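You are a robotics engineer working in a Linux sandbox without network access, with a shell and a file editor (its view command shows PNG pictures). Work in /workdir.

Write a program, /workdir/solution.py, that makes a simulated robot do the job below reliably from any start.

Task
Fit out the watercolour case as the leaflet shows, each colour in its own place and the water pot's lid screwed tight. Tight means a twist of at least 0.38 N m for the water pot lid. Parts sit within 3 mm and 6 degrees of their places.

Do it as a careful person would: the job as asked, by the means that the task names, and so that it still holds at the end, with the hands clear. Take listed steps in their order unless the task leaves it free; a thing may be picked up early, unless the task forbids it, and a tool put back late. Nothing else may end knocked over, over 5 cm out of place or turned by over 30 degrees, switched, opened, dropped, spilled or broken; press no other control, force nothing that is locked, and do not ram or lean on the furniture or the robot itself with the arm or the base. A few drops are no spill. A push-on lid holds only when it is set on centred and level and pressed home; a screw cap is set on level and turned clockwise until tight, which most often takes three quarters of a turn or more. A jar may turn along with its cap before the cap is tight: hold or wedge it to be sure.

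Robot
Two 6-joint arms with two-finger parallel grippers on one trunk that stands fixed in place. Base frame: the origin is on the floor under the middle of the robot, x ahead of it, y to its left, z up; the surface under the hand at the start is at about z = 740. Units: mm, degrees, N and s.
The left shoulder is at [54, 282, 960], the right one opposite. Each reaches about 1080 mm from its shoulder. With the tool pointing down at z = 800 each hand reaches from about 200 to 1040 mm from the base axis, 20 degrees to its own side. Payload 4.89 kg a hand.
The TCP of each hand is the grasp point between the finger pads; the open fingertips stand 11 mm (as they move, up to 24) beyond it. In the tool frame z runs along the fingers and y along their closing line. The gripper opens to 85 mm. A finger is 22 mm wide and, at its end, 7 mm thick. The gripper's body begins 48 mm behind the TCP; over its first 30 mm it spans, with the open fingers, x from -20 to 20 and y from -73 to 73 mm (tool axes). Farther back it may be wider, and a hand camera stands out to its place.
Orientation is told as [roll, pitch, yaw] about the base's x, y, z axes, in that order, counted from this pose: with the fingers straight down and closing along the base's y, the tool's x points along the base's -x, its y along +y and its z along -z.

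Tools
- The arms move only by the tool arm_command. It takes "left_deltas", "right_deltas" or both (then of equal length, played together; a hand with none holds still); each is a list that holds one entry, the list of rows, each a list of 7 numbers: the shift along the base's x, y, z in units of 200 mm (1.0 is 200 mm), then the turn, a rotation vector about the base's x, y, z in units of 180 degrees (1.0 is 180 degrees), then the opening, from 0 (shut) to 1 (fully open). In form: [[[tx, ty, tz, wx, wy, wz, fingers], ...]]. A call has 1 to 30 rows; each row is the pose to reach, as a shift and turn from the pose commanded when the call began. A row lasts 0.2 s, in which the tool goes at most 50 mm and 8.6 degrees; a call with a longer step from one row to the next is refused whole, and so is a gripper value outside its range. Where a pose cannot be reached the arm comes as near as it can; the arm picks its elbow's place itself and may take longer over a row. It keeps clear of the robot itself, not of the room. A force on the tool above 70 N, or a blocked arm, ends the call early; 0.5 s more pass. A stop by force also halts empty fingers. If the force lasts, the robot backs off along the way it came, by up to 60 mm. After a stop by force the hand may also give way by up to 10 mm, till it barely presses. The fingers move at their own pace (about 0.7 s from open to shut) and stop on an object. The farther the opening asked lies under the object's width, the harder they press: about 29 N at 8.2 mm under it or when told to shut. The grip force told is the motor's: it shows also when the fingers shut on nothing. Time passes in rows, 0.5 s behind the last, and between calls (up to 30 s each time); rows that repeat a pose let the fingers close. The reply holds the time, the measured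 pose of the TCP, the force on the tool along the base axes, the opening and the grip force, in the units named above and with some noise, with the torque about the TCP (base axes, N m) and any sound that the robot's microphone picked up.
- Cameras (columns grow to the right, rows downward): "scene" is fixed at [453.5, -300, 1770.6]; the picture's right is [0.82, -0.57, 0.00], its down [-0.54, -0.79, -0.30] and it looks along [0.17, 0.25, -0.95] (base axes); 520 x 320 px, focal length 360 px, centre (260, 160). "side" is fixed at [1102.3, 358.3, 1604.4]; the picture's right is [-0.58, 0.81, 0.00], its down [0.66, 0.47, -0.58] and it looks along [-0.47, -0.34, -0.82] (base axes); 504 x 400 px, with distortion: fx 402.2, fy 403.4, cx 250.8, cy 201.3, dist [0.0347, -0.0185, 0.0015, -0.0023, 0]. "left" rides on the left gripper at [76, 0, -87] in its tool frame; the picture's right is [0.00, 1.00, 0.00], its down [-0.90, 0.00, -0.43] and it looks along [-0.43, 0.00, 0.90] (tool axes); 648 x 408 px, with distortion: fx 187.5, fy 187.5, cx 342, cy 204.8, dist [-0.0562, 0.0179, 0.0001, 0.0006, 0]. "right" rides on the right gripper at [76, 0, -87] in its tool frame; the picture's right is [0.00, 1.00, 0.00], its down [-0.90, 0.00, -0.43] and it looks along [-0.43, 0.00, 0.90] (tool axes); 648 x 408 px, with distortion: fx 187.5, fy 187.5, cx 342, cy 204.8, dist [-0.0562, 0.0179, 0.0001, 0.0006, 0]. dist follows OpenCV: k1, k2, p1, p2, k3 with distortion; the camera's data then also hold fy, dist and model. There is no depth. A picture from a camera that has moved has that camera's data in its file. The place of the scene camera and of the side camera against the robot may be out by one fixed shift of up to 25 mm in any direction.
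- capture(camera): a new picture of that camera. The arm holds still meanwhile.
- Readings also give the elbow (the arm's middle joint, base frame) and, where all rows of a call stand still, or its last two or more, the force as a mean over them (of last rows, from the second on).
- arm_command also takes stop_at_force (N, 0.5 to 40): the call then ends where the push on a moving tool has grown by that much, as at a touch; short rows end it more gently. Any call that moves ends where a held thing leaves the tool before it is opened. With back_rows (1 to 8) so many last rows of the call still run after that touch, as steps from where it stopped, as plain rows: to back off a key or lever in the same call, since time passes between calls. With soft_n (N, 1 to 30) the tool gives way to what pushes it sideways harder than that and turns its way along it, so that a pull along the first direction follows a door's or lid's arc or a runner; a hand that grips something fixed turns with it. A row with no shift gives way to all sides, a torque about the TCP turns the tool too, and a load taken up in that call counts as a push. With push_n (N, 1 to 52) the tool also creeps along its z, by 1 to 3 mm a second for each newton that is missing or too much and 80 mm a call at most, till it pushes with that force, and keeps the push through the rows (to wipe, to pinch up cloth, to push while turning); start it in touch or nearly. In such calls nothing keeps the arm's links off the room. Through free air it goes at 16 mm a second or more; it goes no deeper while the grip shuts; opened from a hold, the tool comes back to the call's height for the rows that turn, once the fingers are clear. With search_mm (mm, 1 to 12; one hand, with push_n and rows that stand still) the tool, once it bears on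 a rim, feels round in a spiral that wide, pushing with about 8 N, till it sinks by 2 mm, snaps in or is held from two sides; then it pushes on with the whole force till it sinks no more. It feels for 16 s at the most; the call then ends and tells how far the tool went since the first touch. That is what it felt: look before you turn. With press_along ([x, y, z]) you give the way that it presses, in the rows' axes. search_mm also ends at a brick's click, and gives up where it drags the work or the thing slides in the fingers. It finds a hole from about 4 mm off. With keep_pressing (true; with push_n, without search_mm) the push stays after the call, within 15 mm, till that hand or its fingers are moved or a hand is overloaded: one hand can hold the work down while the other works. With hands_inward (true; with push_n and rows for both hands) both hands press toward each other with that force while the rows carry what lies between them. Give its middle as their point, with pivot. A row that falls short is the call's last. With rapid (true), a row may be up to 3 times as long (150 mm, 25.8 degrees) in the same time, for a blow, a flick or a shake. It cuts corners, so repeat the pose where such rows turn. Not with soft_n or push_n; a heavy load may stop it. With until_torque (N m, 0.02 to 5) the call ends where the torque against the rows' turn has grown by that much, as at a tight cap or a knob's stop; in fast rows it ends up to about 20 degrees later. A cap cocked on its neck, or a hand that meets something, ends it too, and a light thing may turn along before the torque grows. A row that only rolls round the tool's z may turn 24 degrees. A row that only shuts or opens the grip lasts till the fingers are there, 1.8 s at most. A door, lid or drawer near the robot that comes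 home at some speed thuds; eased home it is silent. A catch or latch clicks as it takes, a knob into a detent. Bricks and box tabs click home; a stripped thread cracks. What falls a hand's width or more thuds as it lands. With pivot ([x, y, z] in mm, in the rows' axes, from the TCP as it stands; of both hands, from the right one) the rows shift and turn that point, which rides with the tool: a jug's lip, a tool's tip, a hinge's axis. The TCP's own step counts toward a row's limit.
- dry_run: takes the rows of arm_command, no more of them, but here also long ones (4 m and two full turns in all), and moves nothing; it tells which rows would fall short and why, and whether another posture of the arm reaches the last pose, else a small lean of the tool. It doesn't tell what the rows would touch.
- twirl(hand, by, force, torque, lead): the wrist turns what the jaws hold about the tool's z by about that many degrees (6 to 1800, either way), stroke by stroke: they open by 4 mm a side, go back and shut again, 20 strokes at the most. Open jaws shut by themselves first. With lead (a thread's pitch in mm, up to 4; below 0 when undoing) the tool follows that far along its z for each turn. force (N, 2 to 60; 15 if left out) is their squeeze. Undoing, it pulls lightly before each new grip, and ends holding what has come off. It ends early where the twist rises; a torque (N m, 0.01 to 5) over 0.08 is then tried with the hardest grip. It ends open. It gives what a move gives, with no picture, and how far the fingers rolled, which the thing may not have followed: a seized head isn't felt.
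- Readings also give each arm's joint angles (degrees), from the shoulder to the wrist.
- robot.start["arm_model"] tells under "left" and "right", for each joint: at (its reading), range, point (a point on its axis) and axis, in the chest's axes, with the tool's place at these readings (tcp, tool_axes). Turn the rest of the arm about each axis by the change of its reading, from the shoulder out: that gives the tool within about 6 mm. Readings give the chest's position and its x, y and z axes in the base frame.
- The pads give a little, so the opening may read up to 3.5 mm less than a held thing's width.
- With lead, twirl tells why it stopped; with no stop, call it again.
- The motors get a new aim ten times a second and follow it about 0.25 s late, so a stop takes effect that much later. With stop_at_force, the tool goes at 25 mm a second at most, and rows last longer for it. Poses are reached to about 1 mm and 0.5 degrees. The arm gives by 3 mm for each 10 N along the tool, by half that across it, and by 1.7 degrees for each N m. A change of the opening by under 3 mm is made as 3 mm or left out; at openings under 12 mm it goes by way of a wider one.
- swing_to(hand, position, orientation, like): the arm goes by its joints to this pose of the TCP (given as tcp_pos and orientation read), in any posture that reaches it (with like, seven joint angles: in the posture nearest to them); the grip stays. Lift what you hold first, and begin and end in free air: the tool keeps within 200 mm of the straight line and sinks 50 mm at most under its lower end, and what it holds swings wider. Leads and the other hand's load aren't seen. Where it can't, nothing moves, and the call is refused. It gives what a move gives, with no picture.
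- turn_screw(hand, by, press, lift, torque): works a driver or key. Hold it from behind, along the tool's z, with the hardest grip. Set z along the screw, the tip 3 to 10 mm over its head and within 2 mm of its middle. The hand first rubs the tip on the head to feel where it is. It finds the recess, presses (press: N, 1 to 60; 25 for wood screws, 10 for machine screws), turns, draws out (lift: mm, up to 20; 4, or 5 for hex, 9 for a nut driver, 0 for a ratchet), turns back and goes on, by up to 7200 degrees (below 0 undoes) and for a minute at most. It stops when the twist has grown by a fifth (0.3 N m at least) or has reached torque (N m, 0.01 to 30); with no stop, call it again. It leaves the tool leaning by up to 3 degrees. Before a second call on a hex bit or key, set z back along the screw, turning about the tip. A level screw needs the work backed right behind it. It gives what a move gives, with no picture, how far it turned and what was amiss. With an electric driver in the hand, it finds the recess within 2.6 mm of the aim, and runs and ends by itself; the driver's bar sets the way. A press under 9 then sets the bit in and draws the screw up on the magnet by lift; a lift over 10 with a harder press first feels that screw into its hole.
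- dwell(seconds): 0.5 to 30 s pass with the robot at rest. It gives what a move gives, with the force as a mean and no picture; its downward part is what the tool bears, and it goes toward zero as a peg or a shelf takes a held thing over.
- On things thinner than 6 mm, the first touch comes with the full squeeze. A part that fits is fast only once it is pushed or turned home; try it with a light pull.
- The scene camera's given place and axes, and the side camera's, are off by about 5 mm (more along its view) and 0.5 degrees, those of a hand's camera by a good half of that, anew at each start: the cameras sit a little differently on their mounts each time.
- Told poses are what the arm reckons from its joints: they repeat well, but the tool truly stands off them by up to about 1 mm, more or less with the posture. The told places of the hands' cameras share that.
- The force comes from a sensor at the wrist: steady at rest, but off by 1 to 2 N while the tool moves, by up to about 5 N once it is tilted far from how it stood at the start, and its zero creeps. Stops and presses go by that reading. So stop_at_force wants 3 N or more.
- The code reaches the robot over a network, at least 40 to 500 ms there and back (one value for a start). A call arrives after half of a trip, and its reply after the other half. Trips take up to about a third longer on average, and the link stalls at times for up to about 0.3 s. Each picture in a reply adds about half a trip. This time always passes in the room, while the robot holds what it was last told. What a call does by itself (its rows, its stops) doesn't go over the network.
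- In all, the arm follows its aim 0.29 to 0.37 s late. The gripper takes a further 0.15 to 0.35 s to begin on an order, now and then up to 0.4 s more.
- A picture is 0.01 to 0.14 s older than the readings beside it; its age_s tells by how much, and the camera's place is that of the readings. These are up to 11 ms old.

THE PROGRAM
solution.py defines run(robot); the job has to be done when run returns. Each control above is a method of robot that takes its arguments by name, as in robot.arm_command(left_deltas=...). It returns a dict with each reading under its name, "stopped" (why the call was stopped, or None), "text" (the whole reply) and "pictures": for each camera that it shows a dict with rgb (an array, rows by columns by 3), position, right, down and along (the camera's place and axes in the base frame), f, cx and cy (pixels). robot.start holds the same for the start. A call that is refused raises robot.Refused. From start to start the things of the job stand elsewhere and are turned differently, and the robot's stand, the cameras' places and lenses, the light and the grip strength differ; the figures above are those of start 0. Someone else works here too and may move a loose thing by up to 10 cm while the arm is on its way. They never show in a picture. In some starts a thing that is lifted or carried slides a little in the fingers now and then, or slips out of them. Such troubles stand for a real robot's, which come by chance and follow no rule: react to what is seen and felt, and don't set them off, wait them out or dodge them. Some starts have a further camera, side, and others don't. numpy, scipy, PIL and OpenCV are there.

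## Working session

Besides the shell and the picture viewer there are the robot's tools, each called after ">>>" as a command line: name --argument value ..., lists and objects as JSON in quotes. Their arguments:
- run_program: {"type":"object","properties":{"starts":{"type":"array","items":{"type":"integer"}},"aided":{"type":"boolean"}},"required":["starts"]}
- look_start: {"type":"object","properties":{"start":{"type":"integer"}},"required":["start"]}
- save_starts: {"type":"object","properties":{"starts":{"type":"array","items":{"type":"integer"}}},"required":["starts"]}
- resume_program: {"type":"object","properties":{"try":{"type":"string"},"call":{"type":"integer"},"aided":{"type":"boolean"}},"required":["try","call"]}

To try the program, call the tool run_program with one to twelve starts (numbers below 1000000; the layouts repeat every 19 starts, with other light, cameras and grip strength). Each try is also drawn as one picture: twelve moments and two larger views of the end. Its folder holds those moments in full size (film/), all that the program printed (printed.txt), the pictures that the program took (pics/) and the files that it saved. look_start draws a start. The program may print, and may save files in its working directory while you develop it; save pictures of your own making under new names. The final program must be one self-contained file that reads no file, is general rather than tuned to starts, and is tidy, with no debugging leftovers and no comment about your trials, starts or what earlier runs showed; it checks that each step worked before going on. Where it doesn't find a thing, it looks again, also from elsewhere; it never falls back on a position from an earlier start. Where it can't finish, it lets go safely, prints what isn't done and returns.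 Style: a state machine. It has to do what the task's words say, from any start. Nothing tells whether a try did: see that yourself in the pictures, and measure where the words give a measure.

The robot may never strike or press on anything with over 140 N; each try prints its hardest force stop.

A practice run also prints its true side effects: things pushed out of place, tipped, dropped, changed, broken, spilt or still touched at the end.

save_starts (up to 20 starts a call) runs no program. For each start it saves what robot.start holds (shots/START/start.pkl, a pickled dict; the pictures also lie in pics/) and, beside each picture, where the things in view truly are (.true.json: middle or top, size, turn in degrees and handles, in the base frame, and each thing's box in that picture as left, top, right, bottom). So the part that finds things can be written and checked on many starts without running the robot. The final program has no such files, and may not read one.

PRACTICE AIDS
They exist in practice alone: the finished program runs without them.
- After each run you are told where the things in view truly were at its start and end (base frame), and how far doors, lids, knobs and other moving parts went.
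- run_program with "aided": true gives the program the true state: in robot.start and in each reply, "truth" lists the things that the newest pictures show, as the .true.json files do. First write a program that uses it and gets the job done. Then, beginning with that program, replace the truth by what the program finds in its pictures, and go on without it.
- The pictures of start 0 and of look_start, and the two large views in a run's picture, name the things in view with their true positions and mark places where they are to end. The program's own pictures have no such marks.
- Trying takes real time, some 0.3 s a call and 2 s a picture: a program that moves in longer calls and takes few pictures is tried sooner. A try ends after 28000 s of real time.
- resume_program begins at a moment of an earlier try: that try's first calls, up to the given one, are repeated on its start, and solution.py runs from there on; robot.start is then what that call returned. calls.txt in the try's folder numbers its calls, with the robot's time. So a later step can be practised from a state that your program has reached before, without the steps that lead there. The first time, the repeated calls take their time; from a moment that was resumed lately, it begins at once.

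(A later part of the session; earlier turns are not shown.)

```bash
cd /workdir && cat src/6_scene.py
```

```text
# ---------------------------------------------------------------- what is where



class Part:
    """A part as last seen. A pan's step follows from its colour, so it may change."""

    def __init__(self, step):
        self.step, self.kind = step, step.kind
        self.pose, self.share, self.tries = None, 0.0, 0
        self.seated = self.is_tight = self.in_the_way = False
        self.paint, self.cake_signs, self.pieces, self.misses = None, [None, None], [], []

    def blocks(self):
        return [] if self.pose is None else moved(self.pose, self.kind.body)

    def seated_shape(self):
        return self.kind.shape if self.kind is not PAN else PAINTED_TOP if self.colour() > 0 else WHITE_TOP

    def colour(self):
        return list(PAINTS).index(self.step.name.split()[0])

    def is_pale(self):
        return self.kind is PAN and not is_coloured(self.paint)

    def shows_cake(self):
        """Whether a close look found a cake of paint on this pan's top."""
        top, bottom = self.cake_signs
        return top is not None and (top > 1 or bottom is not None and top >= bottom)

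    def is_doubtful(self):
        """Whether this is a pan that has yet to show its paint from above."""
        return self.kind is PAN and (self.paint is None or self.is_pale() and not self.shows_cake())

    def is_bound_for_seat(self):
        return not (self.is_doubtful() or self.in_the_way)

    def is_ready(self):
        """Whether nothing is left to do with this part but to seat it."""
        return not (self.is_doubtful() or self.kind is LID or self.kind is SHUT_POT and not self.is_tight)

    def is_miscast(self):
        """Whether this is a pan that was dealt a colour which suits it badly."""
        return self.kind is PAN and not self.is_doubtful() and self.paint[self.colour()] > self.paint.min() + 1

    def colour_costs(self):
        """How badly this pan, as it was seen, would fill the place of each colour."""
        if self.pose is None:
            return np.ones(len(PAINTS))
        costs = np.minimum(BLANK_COSTS if self.paint is None else self.paint, 1.5 if self.is_doubtful() else 3)
        return costs - 5 * self.share - 0.05 * np.eye(len(PAINTS))[self.colour()]

    def looks_right(self, pose, views):
        """Whether the views show this part's colour and face at a pose."""
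        if self.kind is not PAN:
            return hue_fits(self.kind, pose, views) and not (self.kind is RAIL and is_overturned(pose, views))
        costs = paint_costs(pose, views)
        return costs is not None and costs[self.colour()] < costs.min() + 0.6

    def take(self, sighting):
        if self.pose is not None and self.pose[:3, 2] @ sighting.pose[:3, 2] < 0:
            self.turn_over()
        paint = sighting.paint if tilt_of(sighting.pose) < 45 else None
        self.paint = paint if paint is None or self.paint is None else (self.paint + 2 * paint) / 3
        self.pose, self.share = sighting.pose, sighting.share

    def turn_over(self):
        self.pose, self.paint, self.cake_signs = self.pose @ turn(180 * Y), None, self.cake_signs[::-1]


class Scene:
    """The work station, the case and the parts."""

    def __init__(self, case):
        self.station = self.case = case
        self.parts = [Part(step) for step in LEAFLET]
        self.refuted = []

    def is_in_case(self, pose):
        return not Obstacles(moved(self.case, [CASE_OUTLINE])).clear(place_of(pose), 1)

    def levels_at(self, kind, pose):
        """The heights of what a part may lie on there."""
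        beyond = (np.abs(place_of(inverse(self.station @ MAT[0]) @ pose)) - MAT[1])[:2].max()
        if self.is_in_case(pose):
            levels = [FLOOR, FLOOR + (6 if kind is BRUSH else 3)]
        else:
            levels = [0] * int(beyond < kind.size.max() / 2) + [-MAT_THICKNESS] * int(beyond > -15) \
                + [REST_HEIGHT] * (kind is BRUSH)
        return self.station[2, 3] + np.array(levels)

    def best_views(self, views, pose, count=4):
        """The nearest views that show a place and its surroundings."""
        around = place_of(pose) + 18 * np.array([X, -X, Y, -Y])
        pots = [b for part in self.of_kind(POT) + self.of_kind(SHUT_POT) for b in part.blocks()]
        screens = moved(self.station, LEAFLET_STAND + [TUB]) + [b for b in pots if distance(b[0], pose) > 22]
        showing = (v for v in views if v.sees(around).all() and not hidden(v.eye, place_of(pose)[None], screens)[0])
        return sorted(showing, key=lambda v: np.linalg.norm(v.eye - place_of(pose)))[:count]

    def of_kind(self, kind):
        return [part for part in self.parts if part.kind is kind]

    def part_blocks(self, but=None):
        return [b for part in self.parts if part is not but for b in part.blocks()]

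    def standing(self, but=None):
        """Everything that stands on the table or the mat."""
        return moved(self.station, FURNITURE) + moved(self.case, CASE.blocks + [CASE_FLOOR]) + self.part_blocks(but)

    def obstacles(self, but=None, extra=()):
        return Obstacles(moved(shift(-Z) @ self.station, [TABLE, MAT]) + self.standing(but) + list(extra))

    def screens(self, part, point):
        """What may hide the edges of a part near this point."""
        blocks = moved(self.station, [MAT] + LEAFLET_STAND) + moved(self.case, CASE.blocks) \
            + [b for other in self.parts if other is not part and other.kind is not RAIL for b in other.blocks()]
        return [b for b in blocks if Obstacles([b]).clear(point, 2) and not Obstacles([b]).clear(point, 90)]

    def seat(self, part):
        return self.case @ part.step.seat

    def nearest_seat(self, part):
        seats = (self.seat(part) @ spin(yaw) for yaw in part.kind.turns)
        return min(seats, key=lambda seat: angle_apart(seat, part.pose))

    def misfit(self, part, pose):
        """How far a pose is from the part's seat; from 1 on, the part would lie on or beside the seat's rim."""
        seat = self.nearest_seat(part)
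        if part.kind.is_round:
            angle = tilt_of(pose)
        elif part.kind is BRUSH:
            angle = angle_between(pose[:3, 0], seat[:3, 0])
        else:
            angle = angle_apart(seat, pose)
        rise = pose[2, 3] - seat[2, 3]
        return max(distance(pose, seat) / 3, rise / 2.5, min(rise, angle / 7), angle / 18)

    def is_seated(self, part, views):
        """Whether the views show the part in its seat, and no pose out of it explains them clearly better."""
        if not part.is_ready() or self.misfit(part, part.pose) > 2:
            return False
        seat = self.nearest_seat(part)
        shape, blocks = part.seated_shape(), self.screens(part, place_of(seat))
        pose, share = fit(shape, seat, views, [1, 1, 0.1, 0.1, 0.1, 2], blocks, reaches=(4, 3, 2))
        if share < LEAST_SHARE or not part.looks_right(pose, views):
            return False
        starts = [part.pose] + [shift(3.5 * way) @ seat for way in (X, -X, Y, -Y, Z)] if len(views) > 1 else []
        rivals = [fit(shape, start, views, [3, 3, 3, 6, 6, 5], blocks) for start in starts]
        rivals = [rival for rival in rivals if rival[0][2, 3] > seat[2, 3] - 2.5]
        return self.misfit(part, best_of(rivals + [(pose, 1.25 * share)])[0]) < 1

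    def bears_pans(self, part):
        return part.kind is RAIL and part.seated and any(
            pan.seated and pan.step.seat[0, 3] == part.step.seat[0, 3] for pan in self.of_kind(PAN))

    def judge(self, part, views):
        """Notes whether a part is seated, and tells it."""
        part.seated = self.is_seated(part, views)
        if part.seated:
            part.pose = self.nearest_seat(part)
        return part.seated

    def join(self, lid):
        """Makes one part of the lid and the pot in its ring; gives it."""
        index, shut = self.parts.index(lid), Part(SHUT_POT_STEP)
        shut.pieces, self.parts[index - 1:index + 1] = self.parts[index - 1:index + 1], [shut]
        shut.pose = put_at(lid.pose, [*lid.pose[:2, 3], self.seat(shut)[2, 3]])
        return shut

    def split(self, shut):
        """Undoes a joining; gives the lid."""
        index = self.parts.index(shut)
        self.parts[index:index + 1] = shut.pieces
        return shut.pieces[1]

    def refute(self, part):
        """Gives a part's pose up, and distrusts such a sighting from now on."""
        self.refuted.append((part.kind, part.pose))
        part.pose = None

    def reconsider(self):
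        """Forgets what was refuted, and takes a shut pot that is lost to have come apart."""
        self.refuted.clear()
        for shut in self.of_kind(SHUT_POT):
            if shut.pose is None:
                self.split(shut)
                for piece in shut.pieces:
                    piece.pose, piece.seated = None, False

    def make_room(self, part):
        """Marks one of the loose parts round a part or its seat to be laid aside; another one with each try."""
        places = place_of(np.array([part.pose, self.seat(part)]))
        near = [other for other in self.parts if other is not part and other.pose is not None and not other.seated
                and not Obstacles(other.blocks()).clear(places, 55)]
        if near and not part.in_the_way:
            near[part.tries % len(near)].in_the_way = True
        part.in_the_way = False

    def follow_case(self, views):
        """Updates the case's pose, and that of all that lies in it; tells whether it was seen."""
        if not views:
            return False
        blocks = self.part_blocks()
        case, share = fit(CASE, self.case, views, [3, 3, 0.01, 0.01, 0.01, 0.3 * len(views)], blocks)
        if share < 0.4:
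            x, y, z = place_of(self.case)
            yaws = yaw_of(self.case) + np.arange(-40, 41, 2)
            for guess in itertools.islice(spot(CASE, views, (x - 300, x + 300, y - 350, y + 350), [z], yaws, 3), 3):
                near = moved(guess @ inverse(self.case), blocks)
                other = fit(CASE, guess, views, [5, 5, 0.01, 0.01, 0.01, 3], near, reaches=(8, 5, 3, 2, 2))
                case, share = best_of([(case, share), other])
        if share < LEAST_SHARE:
            return False
        for part in self.parts:
            if part.seated:
                part.pose = case @ inverse(self.case) @ part.pose
        self.case = case
        return True

    def sight(self, part, guess, views):
        return locate(part.kind, guess, views, self.levels_at(part.kind, guess), self.screens(part, place_of(guess)))

    def is_taken(self, pose, others):
        """Whether something else is known to be at this place; a seated rail may bear things, all but at its middle."""
        blocks = moved(self.station, LEAFLET_STAND + [TUB]) + moved(self.case, CASE_WALLS)
        for part in self.parts + others:
            blocks += [(part.pose, np.ones(3))] if part.kind is RAIL and part.seated else part.blocks()
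        x, y, _ = carry(inverse(self.station), place_of(pose))
        on_table = -204 < x < (200 if abs(y) > 160 else 110) and abs(y) < 540
        return not (on_table and Obstacles(blocks).clear(place_of(pose), 5))

    def guesses(self, kind, views, in_case):
        """Yields poses at which a part of this kind may lie in or beside the case, the likeliest first."""
        ground = corners(*(moved(self.case, [CASE_OUTLINE]) if in_case else moved(self.station, [TABLE]))[0])
        area = np.ravel([(axis.min() - 20, axis.max() + 20) for axis in ground.T[:2]])
        yaws = [0] if kind.is_round else np.arange(0, 180, 4 if kind.is_long else 12)
        z = self.station[2, 3] + kind.size[2] / 2 + (8 if kind is BRUSH or in_case else -3)
        spots = spot(kind.shape, views, area, z, yaws, 1.5 if kind is PAN else 2, kind.hues)
        return (pose for pose in itertools.islice(spots, 400) if self.is_in_case(pose) == in_case)

    def discover(self, step, views, wanted):
        """Parts of this step's kind at places where nothing is known to be, the clearest first."""
        kind, sure, faint = step.kind, [], []
        for in_case, patience in ((False, 25), (True, 8)):
            for guess in self.guesses(kind, views, in_case):
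                near = [] if self.is_taken(guess, sure) else self.best_views(views, guess)
                if len(near) > 1 and (kind is PAN or hue_fits(kind, guess, near)):
                    part = Part(step)
                    part.take(self.sight(part, guess, near))
                    part.share -= 0.12 * in_case + 0.15 * sum(other is kind and distance(pose, part.pose) < 12
                                                              for other, pose in self.refuted)
                    patience -= part.share < LEAST_SHARE
                    (sure if part.share > SURE_SHARE and not self.is_taken(part.pose, sure) else faint).append(part)
                if len(sure) >= wanted:
                    return sure
                if patience < 0:
                    break
        for part in sorted(faint, key=lambda part: -part.share):
            if part.share > LEAST_SHARE and not self.is_taken(part.pose, sure):
                sure.append(part)
        return sure

    def survey(self, views):
        """Checks the parts that the views show from near by, and seeks all that are missing."""
        for part in self.parts:
            near = [] if part.pose is None or self.bears_pans(part) else self.best_views(views, part.pose)
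            if len(near) > 1 and np.linalg.norm(near[1].eye - place_of(part.pose)) < 280:
                if not self.judge(part, near):
                    part.take(self.sight(part, part.pose, near))
                    if part.share < LEAST_SHARE:
                        part.pose = None
            if part.pose is None:
                part.paint, part.cake_signs = None, [None, None]
        for kind in (RAIL, BRUSH, SHUT_POT, POT, LID, DISH, SPONGE):
            missing = [part for part in self.of_kind(kind) if part.pose is None]
            for part, found in zip(missing, self.discover(missing[0].step, views, len(missing)) if missing else ()):
                part.pose, part.share = found.pose, found.share
        unclear = [pan for pan in self.of_kind(PAN) if not pan.seated
                   and (pan.is_doubtful() or pan.is_miscast() or pan.share < SURE_SHARE)]
        self.deal_colours(self.discover(unclear[0].step, views, np.inf) if unclear else [])

    def deal_colours(self, newcomers=()):
        """Gives each free place the pan that suits it best, all things considered; a pan seen before is favoured."""
        places = [i for i, part in enumerate(self.parts) if part.kind is PAN and not part.seated]
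        pans = [self.parts[i] for i in places]
        steps, colours = [pan.step for pan in pans], [pan.colour() for pan in pans]
        costs = [pan.colour_costs() - 0.7 * (pan.pose is not None) for pan in pans] \
            + [pan.colour_costs() for pan in newcomers]
        pans += newcomers
        for row, column in zip(*linear_sum_assignment(np.reshape(costs, (-1, len(PAINTS)))[:, colours])):
            pans[row].step, self.parts[places[column]] = steps[column], pans[row]
```

```bash
cd /workdir && cat src/8_plan.py && cat src/7_arm.py
```

```text
# ---------------------------------------------------------------- planning

Grip = namedtuple('Grip', 'pose width opening')
Plan = namedtuple('Plan', 'arm grip target purpose')
SEAT, LAY, NUDGE, TOPPLE = 'seat', 'lay', 'nudge', 'topple'
HOVER, RELEASE_GAP, STEEPEST = 45.0, 7.0, 60.0
THINKING_TIME = 30.0


@functools.lru_cache(maxsize=None)
def handholds(kind, seating):
    """The ways to hold a kind: the tool's poses in its frame, the widths, and how much each is disliked."""
    sides = [spin(yaw) for yaw in range(0, 360, 15 if kind.is_round else 180 if seating or kind.is_long else 90)]
    if kind is PAN and not seating:
        sides += [turn(90 * X), turn(-90 * X)]
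    most = kind.leans if seating or kind is BRUSH else 180
    depth = POT.depth if kind is SHUT_POT and not seating else kind.depth
    found = []
    for side, lean, offset, ease in itertools.product(sides, range(-most, most + 1, 5), kind.offsets, (0, 1.5)):
        along, across = np.abs(side[:3, :2]).argmax(0)
        width, aside = kind.size[across], offset * kind.size[along] * np.eye(3)[along]
        pose = shift(aside) @ side @ turn(lean * Y) @ DOWN @ shift((depth - ease - fingertip(width)) * Z)
        found.append((pose, width, 2 * ease + 6 * abs(offset - kind.offsets[0]) + 0.2 * abs(lean) * seating
                      + 9 * (across == 2)))
    return tuple(np.array(column) for column in zip(*found))


def rolled(grip, degrees):
    """A part's attitude when rolled from upright about the closing line; if held by top and bottom, about its y."""
    closing = grip.pose[:3, 1]
    return turn(degrees * (closing if abs(closing[2]) < 0.5 else Y))


# To turn a rail over, it is pinched near one end and stood on the edge of the other; all in the rail's frame.
PINCH, HINGE = np.array([-58.0, 0, -2]), np.array([80.5, 0, -4])
END_HOLD = turn(180 * X) @ shift(PINCH[0], 0, -2.5) @ turn(-43 * Y) @ DOWN @ shift(-11, 0, -fingertip(RAIL.size[1]))
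UPENDED = shift(HINGE * X) @ turn(70 * Y) @ shift(-HINGE)


def swivel(tool):
    """The way of a tool that holds a rail upended, as the rail tips down about its hinge."""
    rail = put_at(tool @ inverse(END_HOLD), 0)
    return [shift(carry(rail @ turn(-angle * Y), PINCH - HINGE) - carry(rail, PINCH - HINGE)) @ tool
            for angle in range(2, 59, 2)]


class Planner:
    """Works out how to take a part and where to put it: into its seat, or down again in a better way."""

    def __init__(self, scene, arms, part):
        self.scene, self.arms, self.part, self.kind = scene, arms, part, part.kind
        self.obstacles = scene.obstacles(but=part)
        self.deadline = time.process_time() + THINKING_TIME

    def while_time_lasts(self, options):
        return itertools.takewhile(lambda _: time.process_time() < self.deadline, options)

    def allows(self, arm, tool, opening, width):
        return (arm.reaches(tool) and self.obstacles.clear(carry(tool, finger_points(opening, width)), 1.0)
                and self.obstacles.clear(carry(tool, palm_points(opening)), 4.0)
                and self.obstacles.clear(arm.wrist(place_of(tool), tool[:3, 2])[0], 62))

    def can_take(self, arm, grip, pose):
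        tools = (pose @ grip.pose @ shift(-back * Z) for back in (0, 15, HOVER))
        return all(self.allows(arm, tool, grip.opening, grip.width) for tool in tools)

    def can_put(self, arm, grip, target):
        tool = target @ grip.pose
        return arm.reaches(shift(25 * Z) @ tool) and self.allows(arm, tool, grip.width + RELEASE_GAP, grip.width)

    def grips(self, pose, seating):
        """Yields arms and grips for the part at this pose, the handiest first; obstacles are not heeded."""
        poses, widths, costs = handholds(self.kind, seating)
        tools = pose @ poses
        tilts = np.degrees(np.arccos(np.clip(-tools[:, 2, 2], -1, 1)))
        leans = np.degrees(np.arccos(np.clip(-poses[:, 2, 2], -1, 1)))
        costs = costs + 0.05 * tilts + 0.04 * np.abs(leans) + 6 * np.abs(tools[:, 2, 1])
        for miss in self.part.misses:
            costs = costs + 2 * (np.abs(tools - miss)[:, :3].max(1) < [0.1, 0.1, 0.1, 2]).all(1)
        options = []
        for arm in self.arms:
            turning = 3 - np.einsum('ij,nij->n', arm.aim[:3, :3], tools[:, :3, :3])
            effort = costs + 0.5 * np.sqrt(np.abs(turning)) + distance(arm.aim, pose) / 300
            options += [(effort[i] + tight, arm, Grip(poses[i], widths[i], widths[i] + gap))
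                        for i in np.flatnonzero(tilts <= STEEPEST + 0.5) if arm.reaches(tools[i])
                        for gap, tight in ((14, 0), (9, 1), (6, 3))]
        for _, arm, grip in self.while_time_lasts(sorted(options, key=lambda option: option[0])):
            yield arm, grip

    def seat_for(self, arm, grip):
        """The pose in its seat to which this arm can bring the part, or None."""
        seat, kind = self.scene.seat(self.part), self.kind
        to_be_turned = kind in (LID, SHUT_POT) and not self.part.is_tight
        if to_be_turned and arm.name != 'right' or angle_between(grip.pose[:3, 2], -Z) > kind.leans + 8:
            return None
        targets = [seat @ spin(yaw - kind.is_round * heading_of(grip.pose)) for yaw in kind.turns]
        if not kind.is_round:
            targets.sort(key=lambda target: abs(arm.roll(target @ grip.pose) - 0.5 * arm.roll(arm.aim)))
        return next((target for target in targets if self.can_put(arm, grip, target)), None)

    def is_seat_free(self):
        return any(self.seat_for(arm, grip) is not None for arm, grip in self.grips(self.scene.seat(self.part), True))

    def direct(self, pose):
        for arm, grip in self.grips(pose, True):
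            target = self.seat_for(arm, grip)
            if target is not None and self.can_take(arm, grip, pose):
                return Plan(arm, grip, target, SEAT)
        return None

    def spots(self):
        """Free places on the mat, the handiest first."""
        standing, seat = Obstacles(self.scene.standing(but=self.part)), self.scene.seat(self.part)
        places = [self.scene.station @ shift(x, y, 0) for x in range(-135, 60, 25) for y in range(-385, 386, 22)]
        rooms = np.array([standing.gap(place_of(place) + 7 * Z, 65) for place in places])
        ways = np.array([distance(place, seat) + distance(place, self.part.pose) for place in places])
        spots = []
        for i in np.argsort(0.04 * ways - rooms):
            if rooms[i] > 33 and all(distance(places[i], spot) > 45 for spot in spots):
                spots.append(places[i])
        return spots

    def rests(self, arm, grip, roll):
        """Yields ways to lay the part down, rolled so far from upright: where it is let go, and how it then lies."""
        if self.kind is RAIL and roll % 180:
            return
        floor = Obstacles([block(-900, 900, -900, 900, -900, 0)])
        for amiss in (0, 10, -10) + (20, -20) * (roll == 0 and self.kind is PAN):
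            held, lying = (shift(self.kind.height(a) * Z) @ a for a in (rolled(grip, roll + amiss), rolled(grip, roll)))
            points = carry(held @ grip.pose, np.vstack([finger_points(grip.width + RELEASE_GAP, grip.width),
                                                        palm_points(grip.width + RELEASE_GAP)]))
            if angle_between((held @ grip.pose)[:3, 2], -Z) > STEEPEST + 0.5 or not floor.clear(points, 1.0):
                continue
            for spot in self.while_time_lasts(self.spots):
                frames = sorted((spot @ spin(yaw) for yaw in range(0, 360, 30)),
                                key=lambda frame: abs(arm.roll(frame @ held @ grip.pose)))
                fitting = (frame for frame in frames
                           if self.can_put(arm, grip, frame @ held) and self.lies_free(frame @ lying))
                for frame in itertools.islice(fitting, 2):
                    yield frame @ held, frame @ lying

    def lies_free(self, pose):
        points = carry(shift(12 * Z) @ pose, skin(self.kind.body, 12.0))
        over_mat = Obstacles(moved(self.scene.station @ shift(0, 0, 20), [(MAT[0], MAT[1] + [-8, -8, 100])]))
        return self.obstacles.clear(points, 6) and not any(over_mat.clear(point, 0.1) for point in points[::3])

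    def leads_on(self, pose, rolls):
        """Whether the part can be dealt with from this pose, with so many more re-layings."""
        if tilt_of(pose) > 45 and self.kind is RAIL:
            return self.topple(pose) is not None
        if tilt_of(pose) > 45:
            return rolls > 0 and self.detour(pose, rolls - 1) is not None
        if self.part.is_doubtful() and not self.peeps(pose):
            return False
        return self.direct(pose) is not None if self.is_seat_free else not self.part.is_bound_for_seat()

    def rest_for(self, arm, grip, rolls, options=(0,)):
        for roll in options:
            patience = 30 if roll == 0 or self.kind is RAIL else 3
            for held, lying in itertools.islice(self.rests(arm, grip, roll), patience):
                if self.leads_on(lying, rolls):
                    return held
        return None

    def detour(self, pose, rolls=2):
        """A plan to lay the part down again: upright if that can be done, else on the way to it."""
        for options in ((0,), (90, -90), (180,))[:rolls + 1]:
            takes = ((arm, grip) for arm, grip in self.grips(pose, False)
                     if any(angle_between((rolled(grip, roll) @ grip.pose)[:3, 2], -Z) < STEEPEST + 20
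                            for roll in options) and self.can_take(arm, grip, pose))
            for arm, grip in itertools.islice(takes, 60):
                target = self.rest_for(arm, grip, rolls, options)
                if target is not None:
                    return Plan(arm, grip, target, LAY)
        return None

    def topple(self, pose):
        """A plan to swing an overturned rail over by one end, and to ease it down on the other."""
        if self.kind is not RAIL or tilt_of(pose) < 135:
            return None
        for arm, end in itertools.product(sorted(self.arms, key=lambda a: distance(a.aim, pose)), (0, 180)):
            grip = Grip(spin(end) @ END_HOLD, RAIL.size[1], RAIL.size[1] + 14)
            spots = self.while_time_lasts(self.spots if self.can_take(arm, grip, pose) else ())
            for frame in (spot @ spin(yaw) for spot in spots for yaw in range(0, 360, 30)):
                target, way = frame @ UPENDED @ spin(end), swivel(frame @ UPENDED @ END_HOLD)[::-9]
                if self.can_put(arm, grip, target) and self.lies_free(frame @ shift(4 * Z)) \
                        and all(self.allows(arm, tool, grip.opening, grip.width) for tool in way):
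                    return Plan(arm, grip, target, TOPPLE)
        return None

    def nudge(self, pose):
        """A plan to slide a part that the fingertips barely reach, between open jaws, to where it can be held."""
        body, handy = skin(self.kind.body, 12.0), {}
        for arm, grip in self.grips(pose, False):
            grip = grip._replace(pose=grip.pose @ shift(-1.5 * Z))
            closing = (pose @ grip.pose)[:3, 1]
            if abs(closing[2]) > 0.3 or grip.opening > grip.width + 9 or not self.can_take(arm, grip, pose):
                continue
            for way in np.outer([25, -25], closing * [1, 1, 0]).round():
                target = shift(way) @ pose
                if tuple(way) not in handy:
                    points = carry(target, body)
                    is_borne = not any(self.obstacles.clear(point - 25 * Z, 0) for point in points)
                    handy[tuple(way)] = is_borne and self.obstacles.clear(points + 3 * Z, 2) and self.detour(target)
                if handy[tuple(way)] and self.allows(arm, target @ grip.pose, grip.opening, grip.opening):
                    return Plan(arm, grip, target, NUDGE)
        return None

    def peeps(self, pan):
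        """For each free side of a flat pan, an arm and a pose from which its camera sees the rim from close by."""
        options = []
        for yaw in yaw_of(pan if pan[2, 2] > 0 else pan @ DOWN) + np.arange(0, 360, 90):
            tool = shift(place_of(pan)) @ spin(yaw) @ shift(-45, 0, 58) @ turn(-45 * Y) @ DOWN @ shift(-CAMERA_AT)
            arms = [arm for arm in self.arms if arm.reaches(tool) and arm.room(tool, self.obstacles, 8) >= 8]
            if arms:
                options.append((min(arms, key=lambda arm: distance(arm.aim, pan)), tool))
        return sorted(options, key=lambda option: distance(option[0].aim, pan) + abs(option[0].roll(option[1])))


def route(arm, goal, ground, obstacles, load):
    """Corners of a free way to a goal: short hops go straight, a load stays low and an empty hand passes over all."""
    def raised(tool, height, back):
        lowest = carry(tool, np.vstack([hand_points(round(arm.opening)), np.reshape(load, (-1, 3))]))[:, 2].min()
        return arm.drawn_in(shift(-back, 0, max(0, ground + height - lowest)) @ tool)

    start = arm.aim
    margin = 0.8 * min(arm.room(tool, obstacles, 15, load) for tool in (start, goal)) - 0.3
    ways = [[goal]] * int(distance(start, goal) < 30 and angle_apart(start, goal) < 30)
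    for height, back in ((36, 0),) * bool(len(load)) + ((50, 0), (70, 0), (100, 0), (100, 70), (150, 140), (220, 220)):
        ways.append([raised(start, height, 0), raised(start, height, back),
                     raised(goal, height, back), raised(goal, height, 0), goal])
    for way in ways:
        way = [b for a, b in zip([start] + way, way) if not np.allclose(a, b, atol=1e-3)] or [goal]
        poses = (pose for a, b in zip([start] + way, way) for pose in arm.line(a, b, 20))
        if all(arm.reaches(pose, 6) and arm.room(pose, obstacles, 15, load) >= margin for pose in poses):
            return way
    raise Setback(f'the {arm.name} arm has no free way')


def vantage(arm, point, height, obstacles):
    """A pose from which the arm's camera looks down on a point from about this height, or None."""
    for back, up in itertools.product(range(20, 300, 30), (0, 40)):
        lean = max(0, np.degrees(np.arctan2(back, height + up)) - 15)
        tool = shift(point + [-back, 0, height + up]) @ turn(-lean * Y) @ DOWN @ shift(-CAMERA_AT)
        if arm.reaches(tool) and arm.room(tool, obstacles, 25) >= 25:
            return tool
    return None


def side_views(arm, hover, obstacles):
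    """Free poses beside a hovering one, from which the camera sees the same place from another angle."""
    shifts = ((-95, 35), (-95, -35), (0, 75), (0, -75), (50, 0))
    tools = [shift(20 * Z) @ hover @ shift(x, y, 0) for x, y in shifts] + [shift(-60, 0, 40) @ hover]
    return [tool for tool in map(arm.drawn_in, tools) if arm.reaches(tool) and arm.room(tool, obstacles, 15) >= 15]


Clamp = namedtuple('Clamp', 'pot holder headings')


def plan_clamp(planner, left, right, grip):
    """Where the right hand can hold the pot out by its lid for the left to take it, and the stroke it then has."""
    for spot, height, heading in itertools.product(planner.spots, (62, 81), (-25, -35, -45, -55, -15)):
        foot = shift(place_of(spot) + height * Z) @ spin(heading)
        pot = foot @ shift(SHUT_POT.size[2] / 2 * Z)
        holder = foot @ shift(8, 0, 18) @ turn(-65 * Y) @ DOWN @ shift(11, 0, -fingertip(36))
        turners = {yaw: put_at(spin(heading + yaw) @ DOWN, place_of(pot @ grip.pose)) for yaw in range(225, 134, -10)}
        headings = [heading + yaw for yaw, tool in turners.items()
                    if right.reaches(tool) and right.roll(tool) > 0 and right.room(tool, planner.obstacles, 8) >= 8]
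        if len(headings) > 7 and all(left.reaches(tool) and left.room(tool, planner.obstacles, 8) >= 8
                                     for tool in (holder, holder @ shift(-100 * Z))):
            return Clamp(pot, holder, (headings[0], headings[-1]))
    return None


# ---------------------------------------------------------------- the arms

class Setback(Exception):
    """Something went otherwise than planned."""


class Arm:
    """One arm: its readings, its commanded pose (aim), its reach and its camera."""

    def __init__(self, robot, name):
        start = robot.start
        self.robot, self.name, self.side = robot, name, 1 if name == 'left' else -1
        self.shoulder = np.add(start['arm_model'][name]['point'][0], start['chest position'])
        self.mount, self.wood = np.eye(4), np.ones(3)
        self.read(start)
        self.aim, self.opening = self.pose, FULL_OPENING

    def read(self, reply):
        roll, pitch, yaw = reply[f'{self.name}_orientation']
        self.pose = shift(reply[f'{self.name}_tcp_pos']) @ spin(yaw) @ turn(pitch * Y) @ turn(roll * X) @ DOWN
        self.width, self.squeeze = reply[f'{self.name}_width'], reply[f'{self.name}_grasp_force']
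        self.torque = np.array(reply[f'{self.name}_wrist_torque'])

    def wrist(self, position, axis):
        """For a TCP and tool axis: the wrist's joints, its middle link's direction and the arm's stretch."""
        joint = position - 242 * axis
        x, y, _ = joint - self.shoulder
        azimuth = np.arctan2(y, x) + self.side * np.arcsin(134 / max(np.hypot(x, y), 134))
        across = np.array([-np.sin(azimuth), np.cos(azimuth), 0])
        link = unit(np.cross(axis, across))
        way = joint - 100 * link - self.shoulder
        joints = joint - np.array([0 * link, 100 * link, 100 * link - 127 * self.side * across])
        return joints, link, np.linalg.norm(way - (way @ across) * across)

    def roll(self, tool):
        """The last joint's angle at this pose."""
        _, link, _ = self.wrist(place_of(tool), tool[:3, 2])
        return np.degrees(np.arctan2(-link @ tool[:3, 1], -link @ tool[:3, 0]))

    def posed(self, position, axis, roll):
        _, link, _ = self.wrist(position, axis)
        tool = shift(position)
        tool[:3, :3] = np.c_[-link, np.cross(link, axis), axis]
        return tool @ spin(-roll)

    def reaches(self, tool, slack=0):
        return self.wrist(place_of(tool), tool[:3, 2])[2] < 809 + slack and abs(self.roll(tool)) < 168 + slack

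    def room(self, tool, obstacles, limit, load=()):
        """How far the hand, the wrist and a load stay from the obstacles at this pose, up to a limit."""
        points = np.vstack([hand_points(round(self.opening)), np.reshape(load, (-1, 3))])
        joints = self.wrist(place_of(tool), tool[:3, 2])[0]
        return min(obstacles.gap(carry(tool, points), limit), obstacles.gap(joints, limit + 60) - 60)

    def drawn_in(self, tool):
        """The pose, moved toward the shoulder as far as the arm's length demands."""
        joints, _, stretch = self.wrist(place_of(tool), tool[:3, 2])
        return shift(unit((self.shoulder - joints[0]) * [1, 1, 0]) * 1.1 * max(0, stretch - 806)) @ tool

    def line(self, start, goal, step, arc=8):
        """Poses along a straight line, in steps that a row can take and with the roll kept in range."""
        ends = np.array([[*place_of(pose), *pose[:3, 2], self.roll(pose)] for pose in (start, goal)])
        count = max(1, int(np.ceil(np.linalg.norm(ends[1, :3] - ends[0, :3]) / step)))
        while True:
            poses = [self.posed(p[:3], unit(p[3:6]), p[6]) for p in np.linspace(*ends, count + 1)]
            widest = max(angle_apart(a, b) for a, b in zip(poses, poses[1:]))
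            if widest < arc + 0.2:
                return poses[1:]
            count = int(count * widest / arc) + 1

    def play(self, poses, **options):
        """Runs through poses in as few calls as may be; tells whether a stop that was asked for ended it."""
        while poses:
            batch = list(itertools.takewhile(lambda pose: angle_apart(self.aim, pose) < 150, poses[:30]))
            rows = [[*place_of(pose - self.aim) / 200, *turn_of(pose @ inverse(self.aim)) / 180,
                     self.opening / FULL_OPENING] for pose in batch]
            try:
                reply = self.robot.arm_command(**{f'{self.name}_deltas': [np.array(rows).tolist()]}, **options)
            except self.robot.Refused as refusal:
                raise Setback(f'a move was refused: {refusal}') from refusal
            self.read(reply)
            poses, self.aim = poses[len(batch):], batch[-1]
            if reply['stopped']:
                self.aim = self.pose
                if 'asked' in reply['stopped'] or 'search_mm' in options and 'sank' in reply['stopped']:
                    return True
                raise Setback(reply['stopped'])
        return False

    def go(self, *goals):
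        """Moves through free air, pausing at each corner."""
        legs = zip((self.aim,) + goals, goals)
        self.play([pose for start, goal in legs for pose in self.line(start, goal, 45) + [goal]])
        error = place_of(self.pose - self.aim)
        if np.linalg.norm(error) > 5 or angle_apart(self.pose, self.aim) > 4:
            self.aim = self.pose
            raise Setback(f'the {self.name} arm fell short')
        self.aim = shift(0.3 * error) @ self.aim

    def withdraw(self, way):
        """Leaves what it has touched, gently at first."""
        near = shift(9 * unit(way)) @ self.aim
        self.play(self.line(self.aim, near, 3) + self.line(near, self.drawn_in(shift(way) @ self.aim), 15))
        self.aim = self.pose

    def feel(self, goal, creep, step, force):
        """Moves toward a goal, in short steps over the last stretch; tells whether something was touched."""
        way = place_of(goal - self.aim)
        near = shift(-unit(way) * min(creep, 0.9 * np.linalg.norm(way))) @ goal
        return self.play(self.line(self.aim, near, 4.5) + self.line(near, goal, step), stop_at_force=force)

    def press(self, poses, force, **options):
        """Runs through poses while pushing along the tool, then takes the push off; gives the torque under it."""
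        ended = self.play(poses, push_n=force, **options)
        torque = self.torque
        if not ended:
            self.aim = self.pose @ shift(0.3 * force * Z)
            self.play([self.pose])
        return torque

    def idle_torque(self):
        """The mean of a few readings at rest."""
        readings = []
        for _ in range(4):
            self.play([self.aim])
            readings.append(self.torque)
        return np.mean(readings, 0)

    def is_laden(self):
        """Whether the jaws press on something."""
        return self.squeeze > 3 and self.width > 8

    def set_jaws(self, opening):
        self.opening = float(np.clip(opening, 0, FULL_OPENING))
        self.play([self.aim] * 2)

    def look(self):
        """A picture, with the camera placed by the tool's reading so that seeing and gripping agree."""
        picture = self.robot.capture(camera=self.name)['pictures'][self.name]
        picture = dict(picture, position=carry(self.pose, CAMERA_AT))
        hand = moved(self.pose, finger_blocks(self.width) + palm_blocks(self.width))
        return View(picture, self.mount, hand, self.wood)
```

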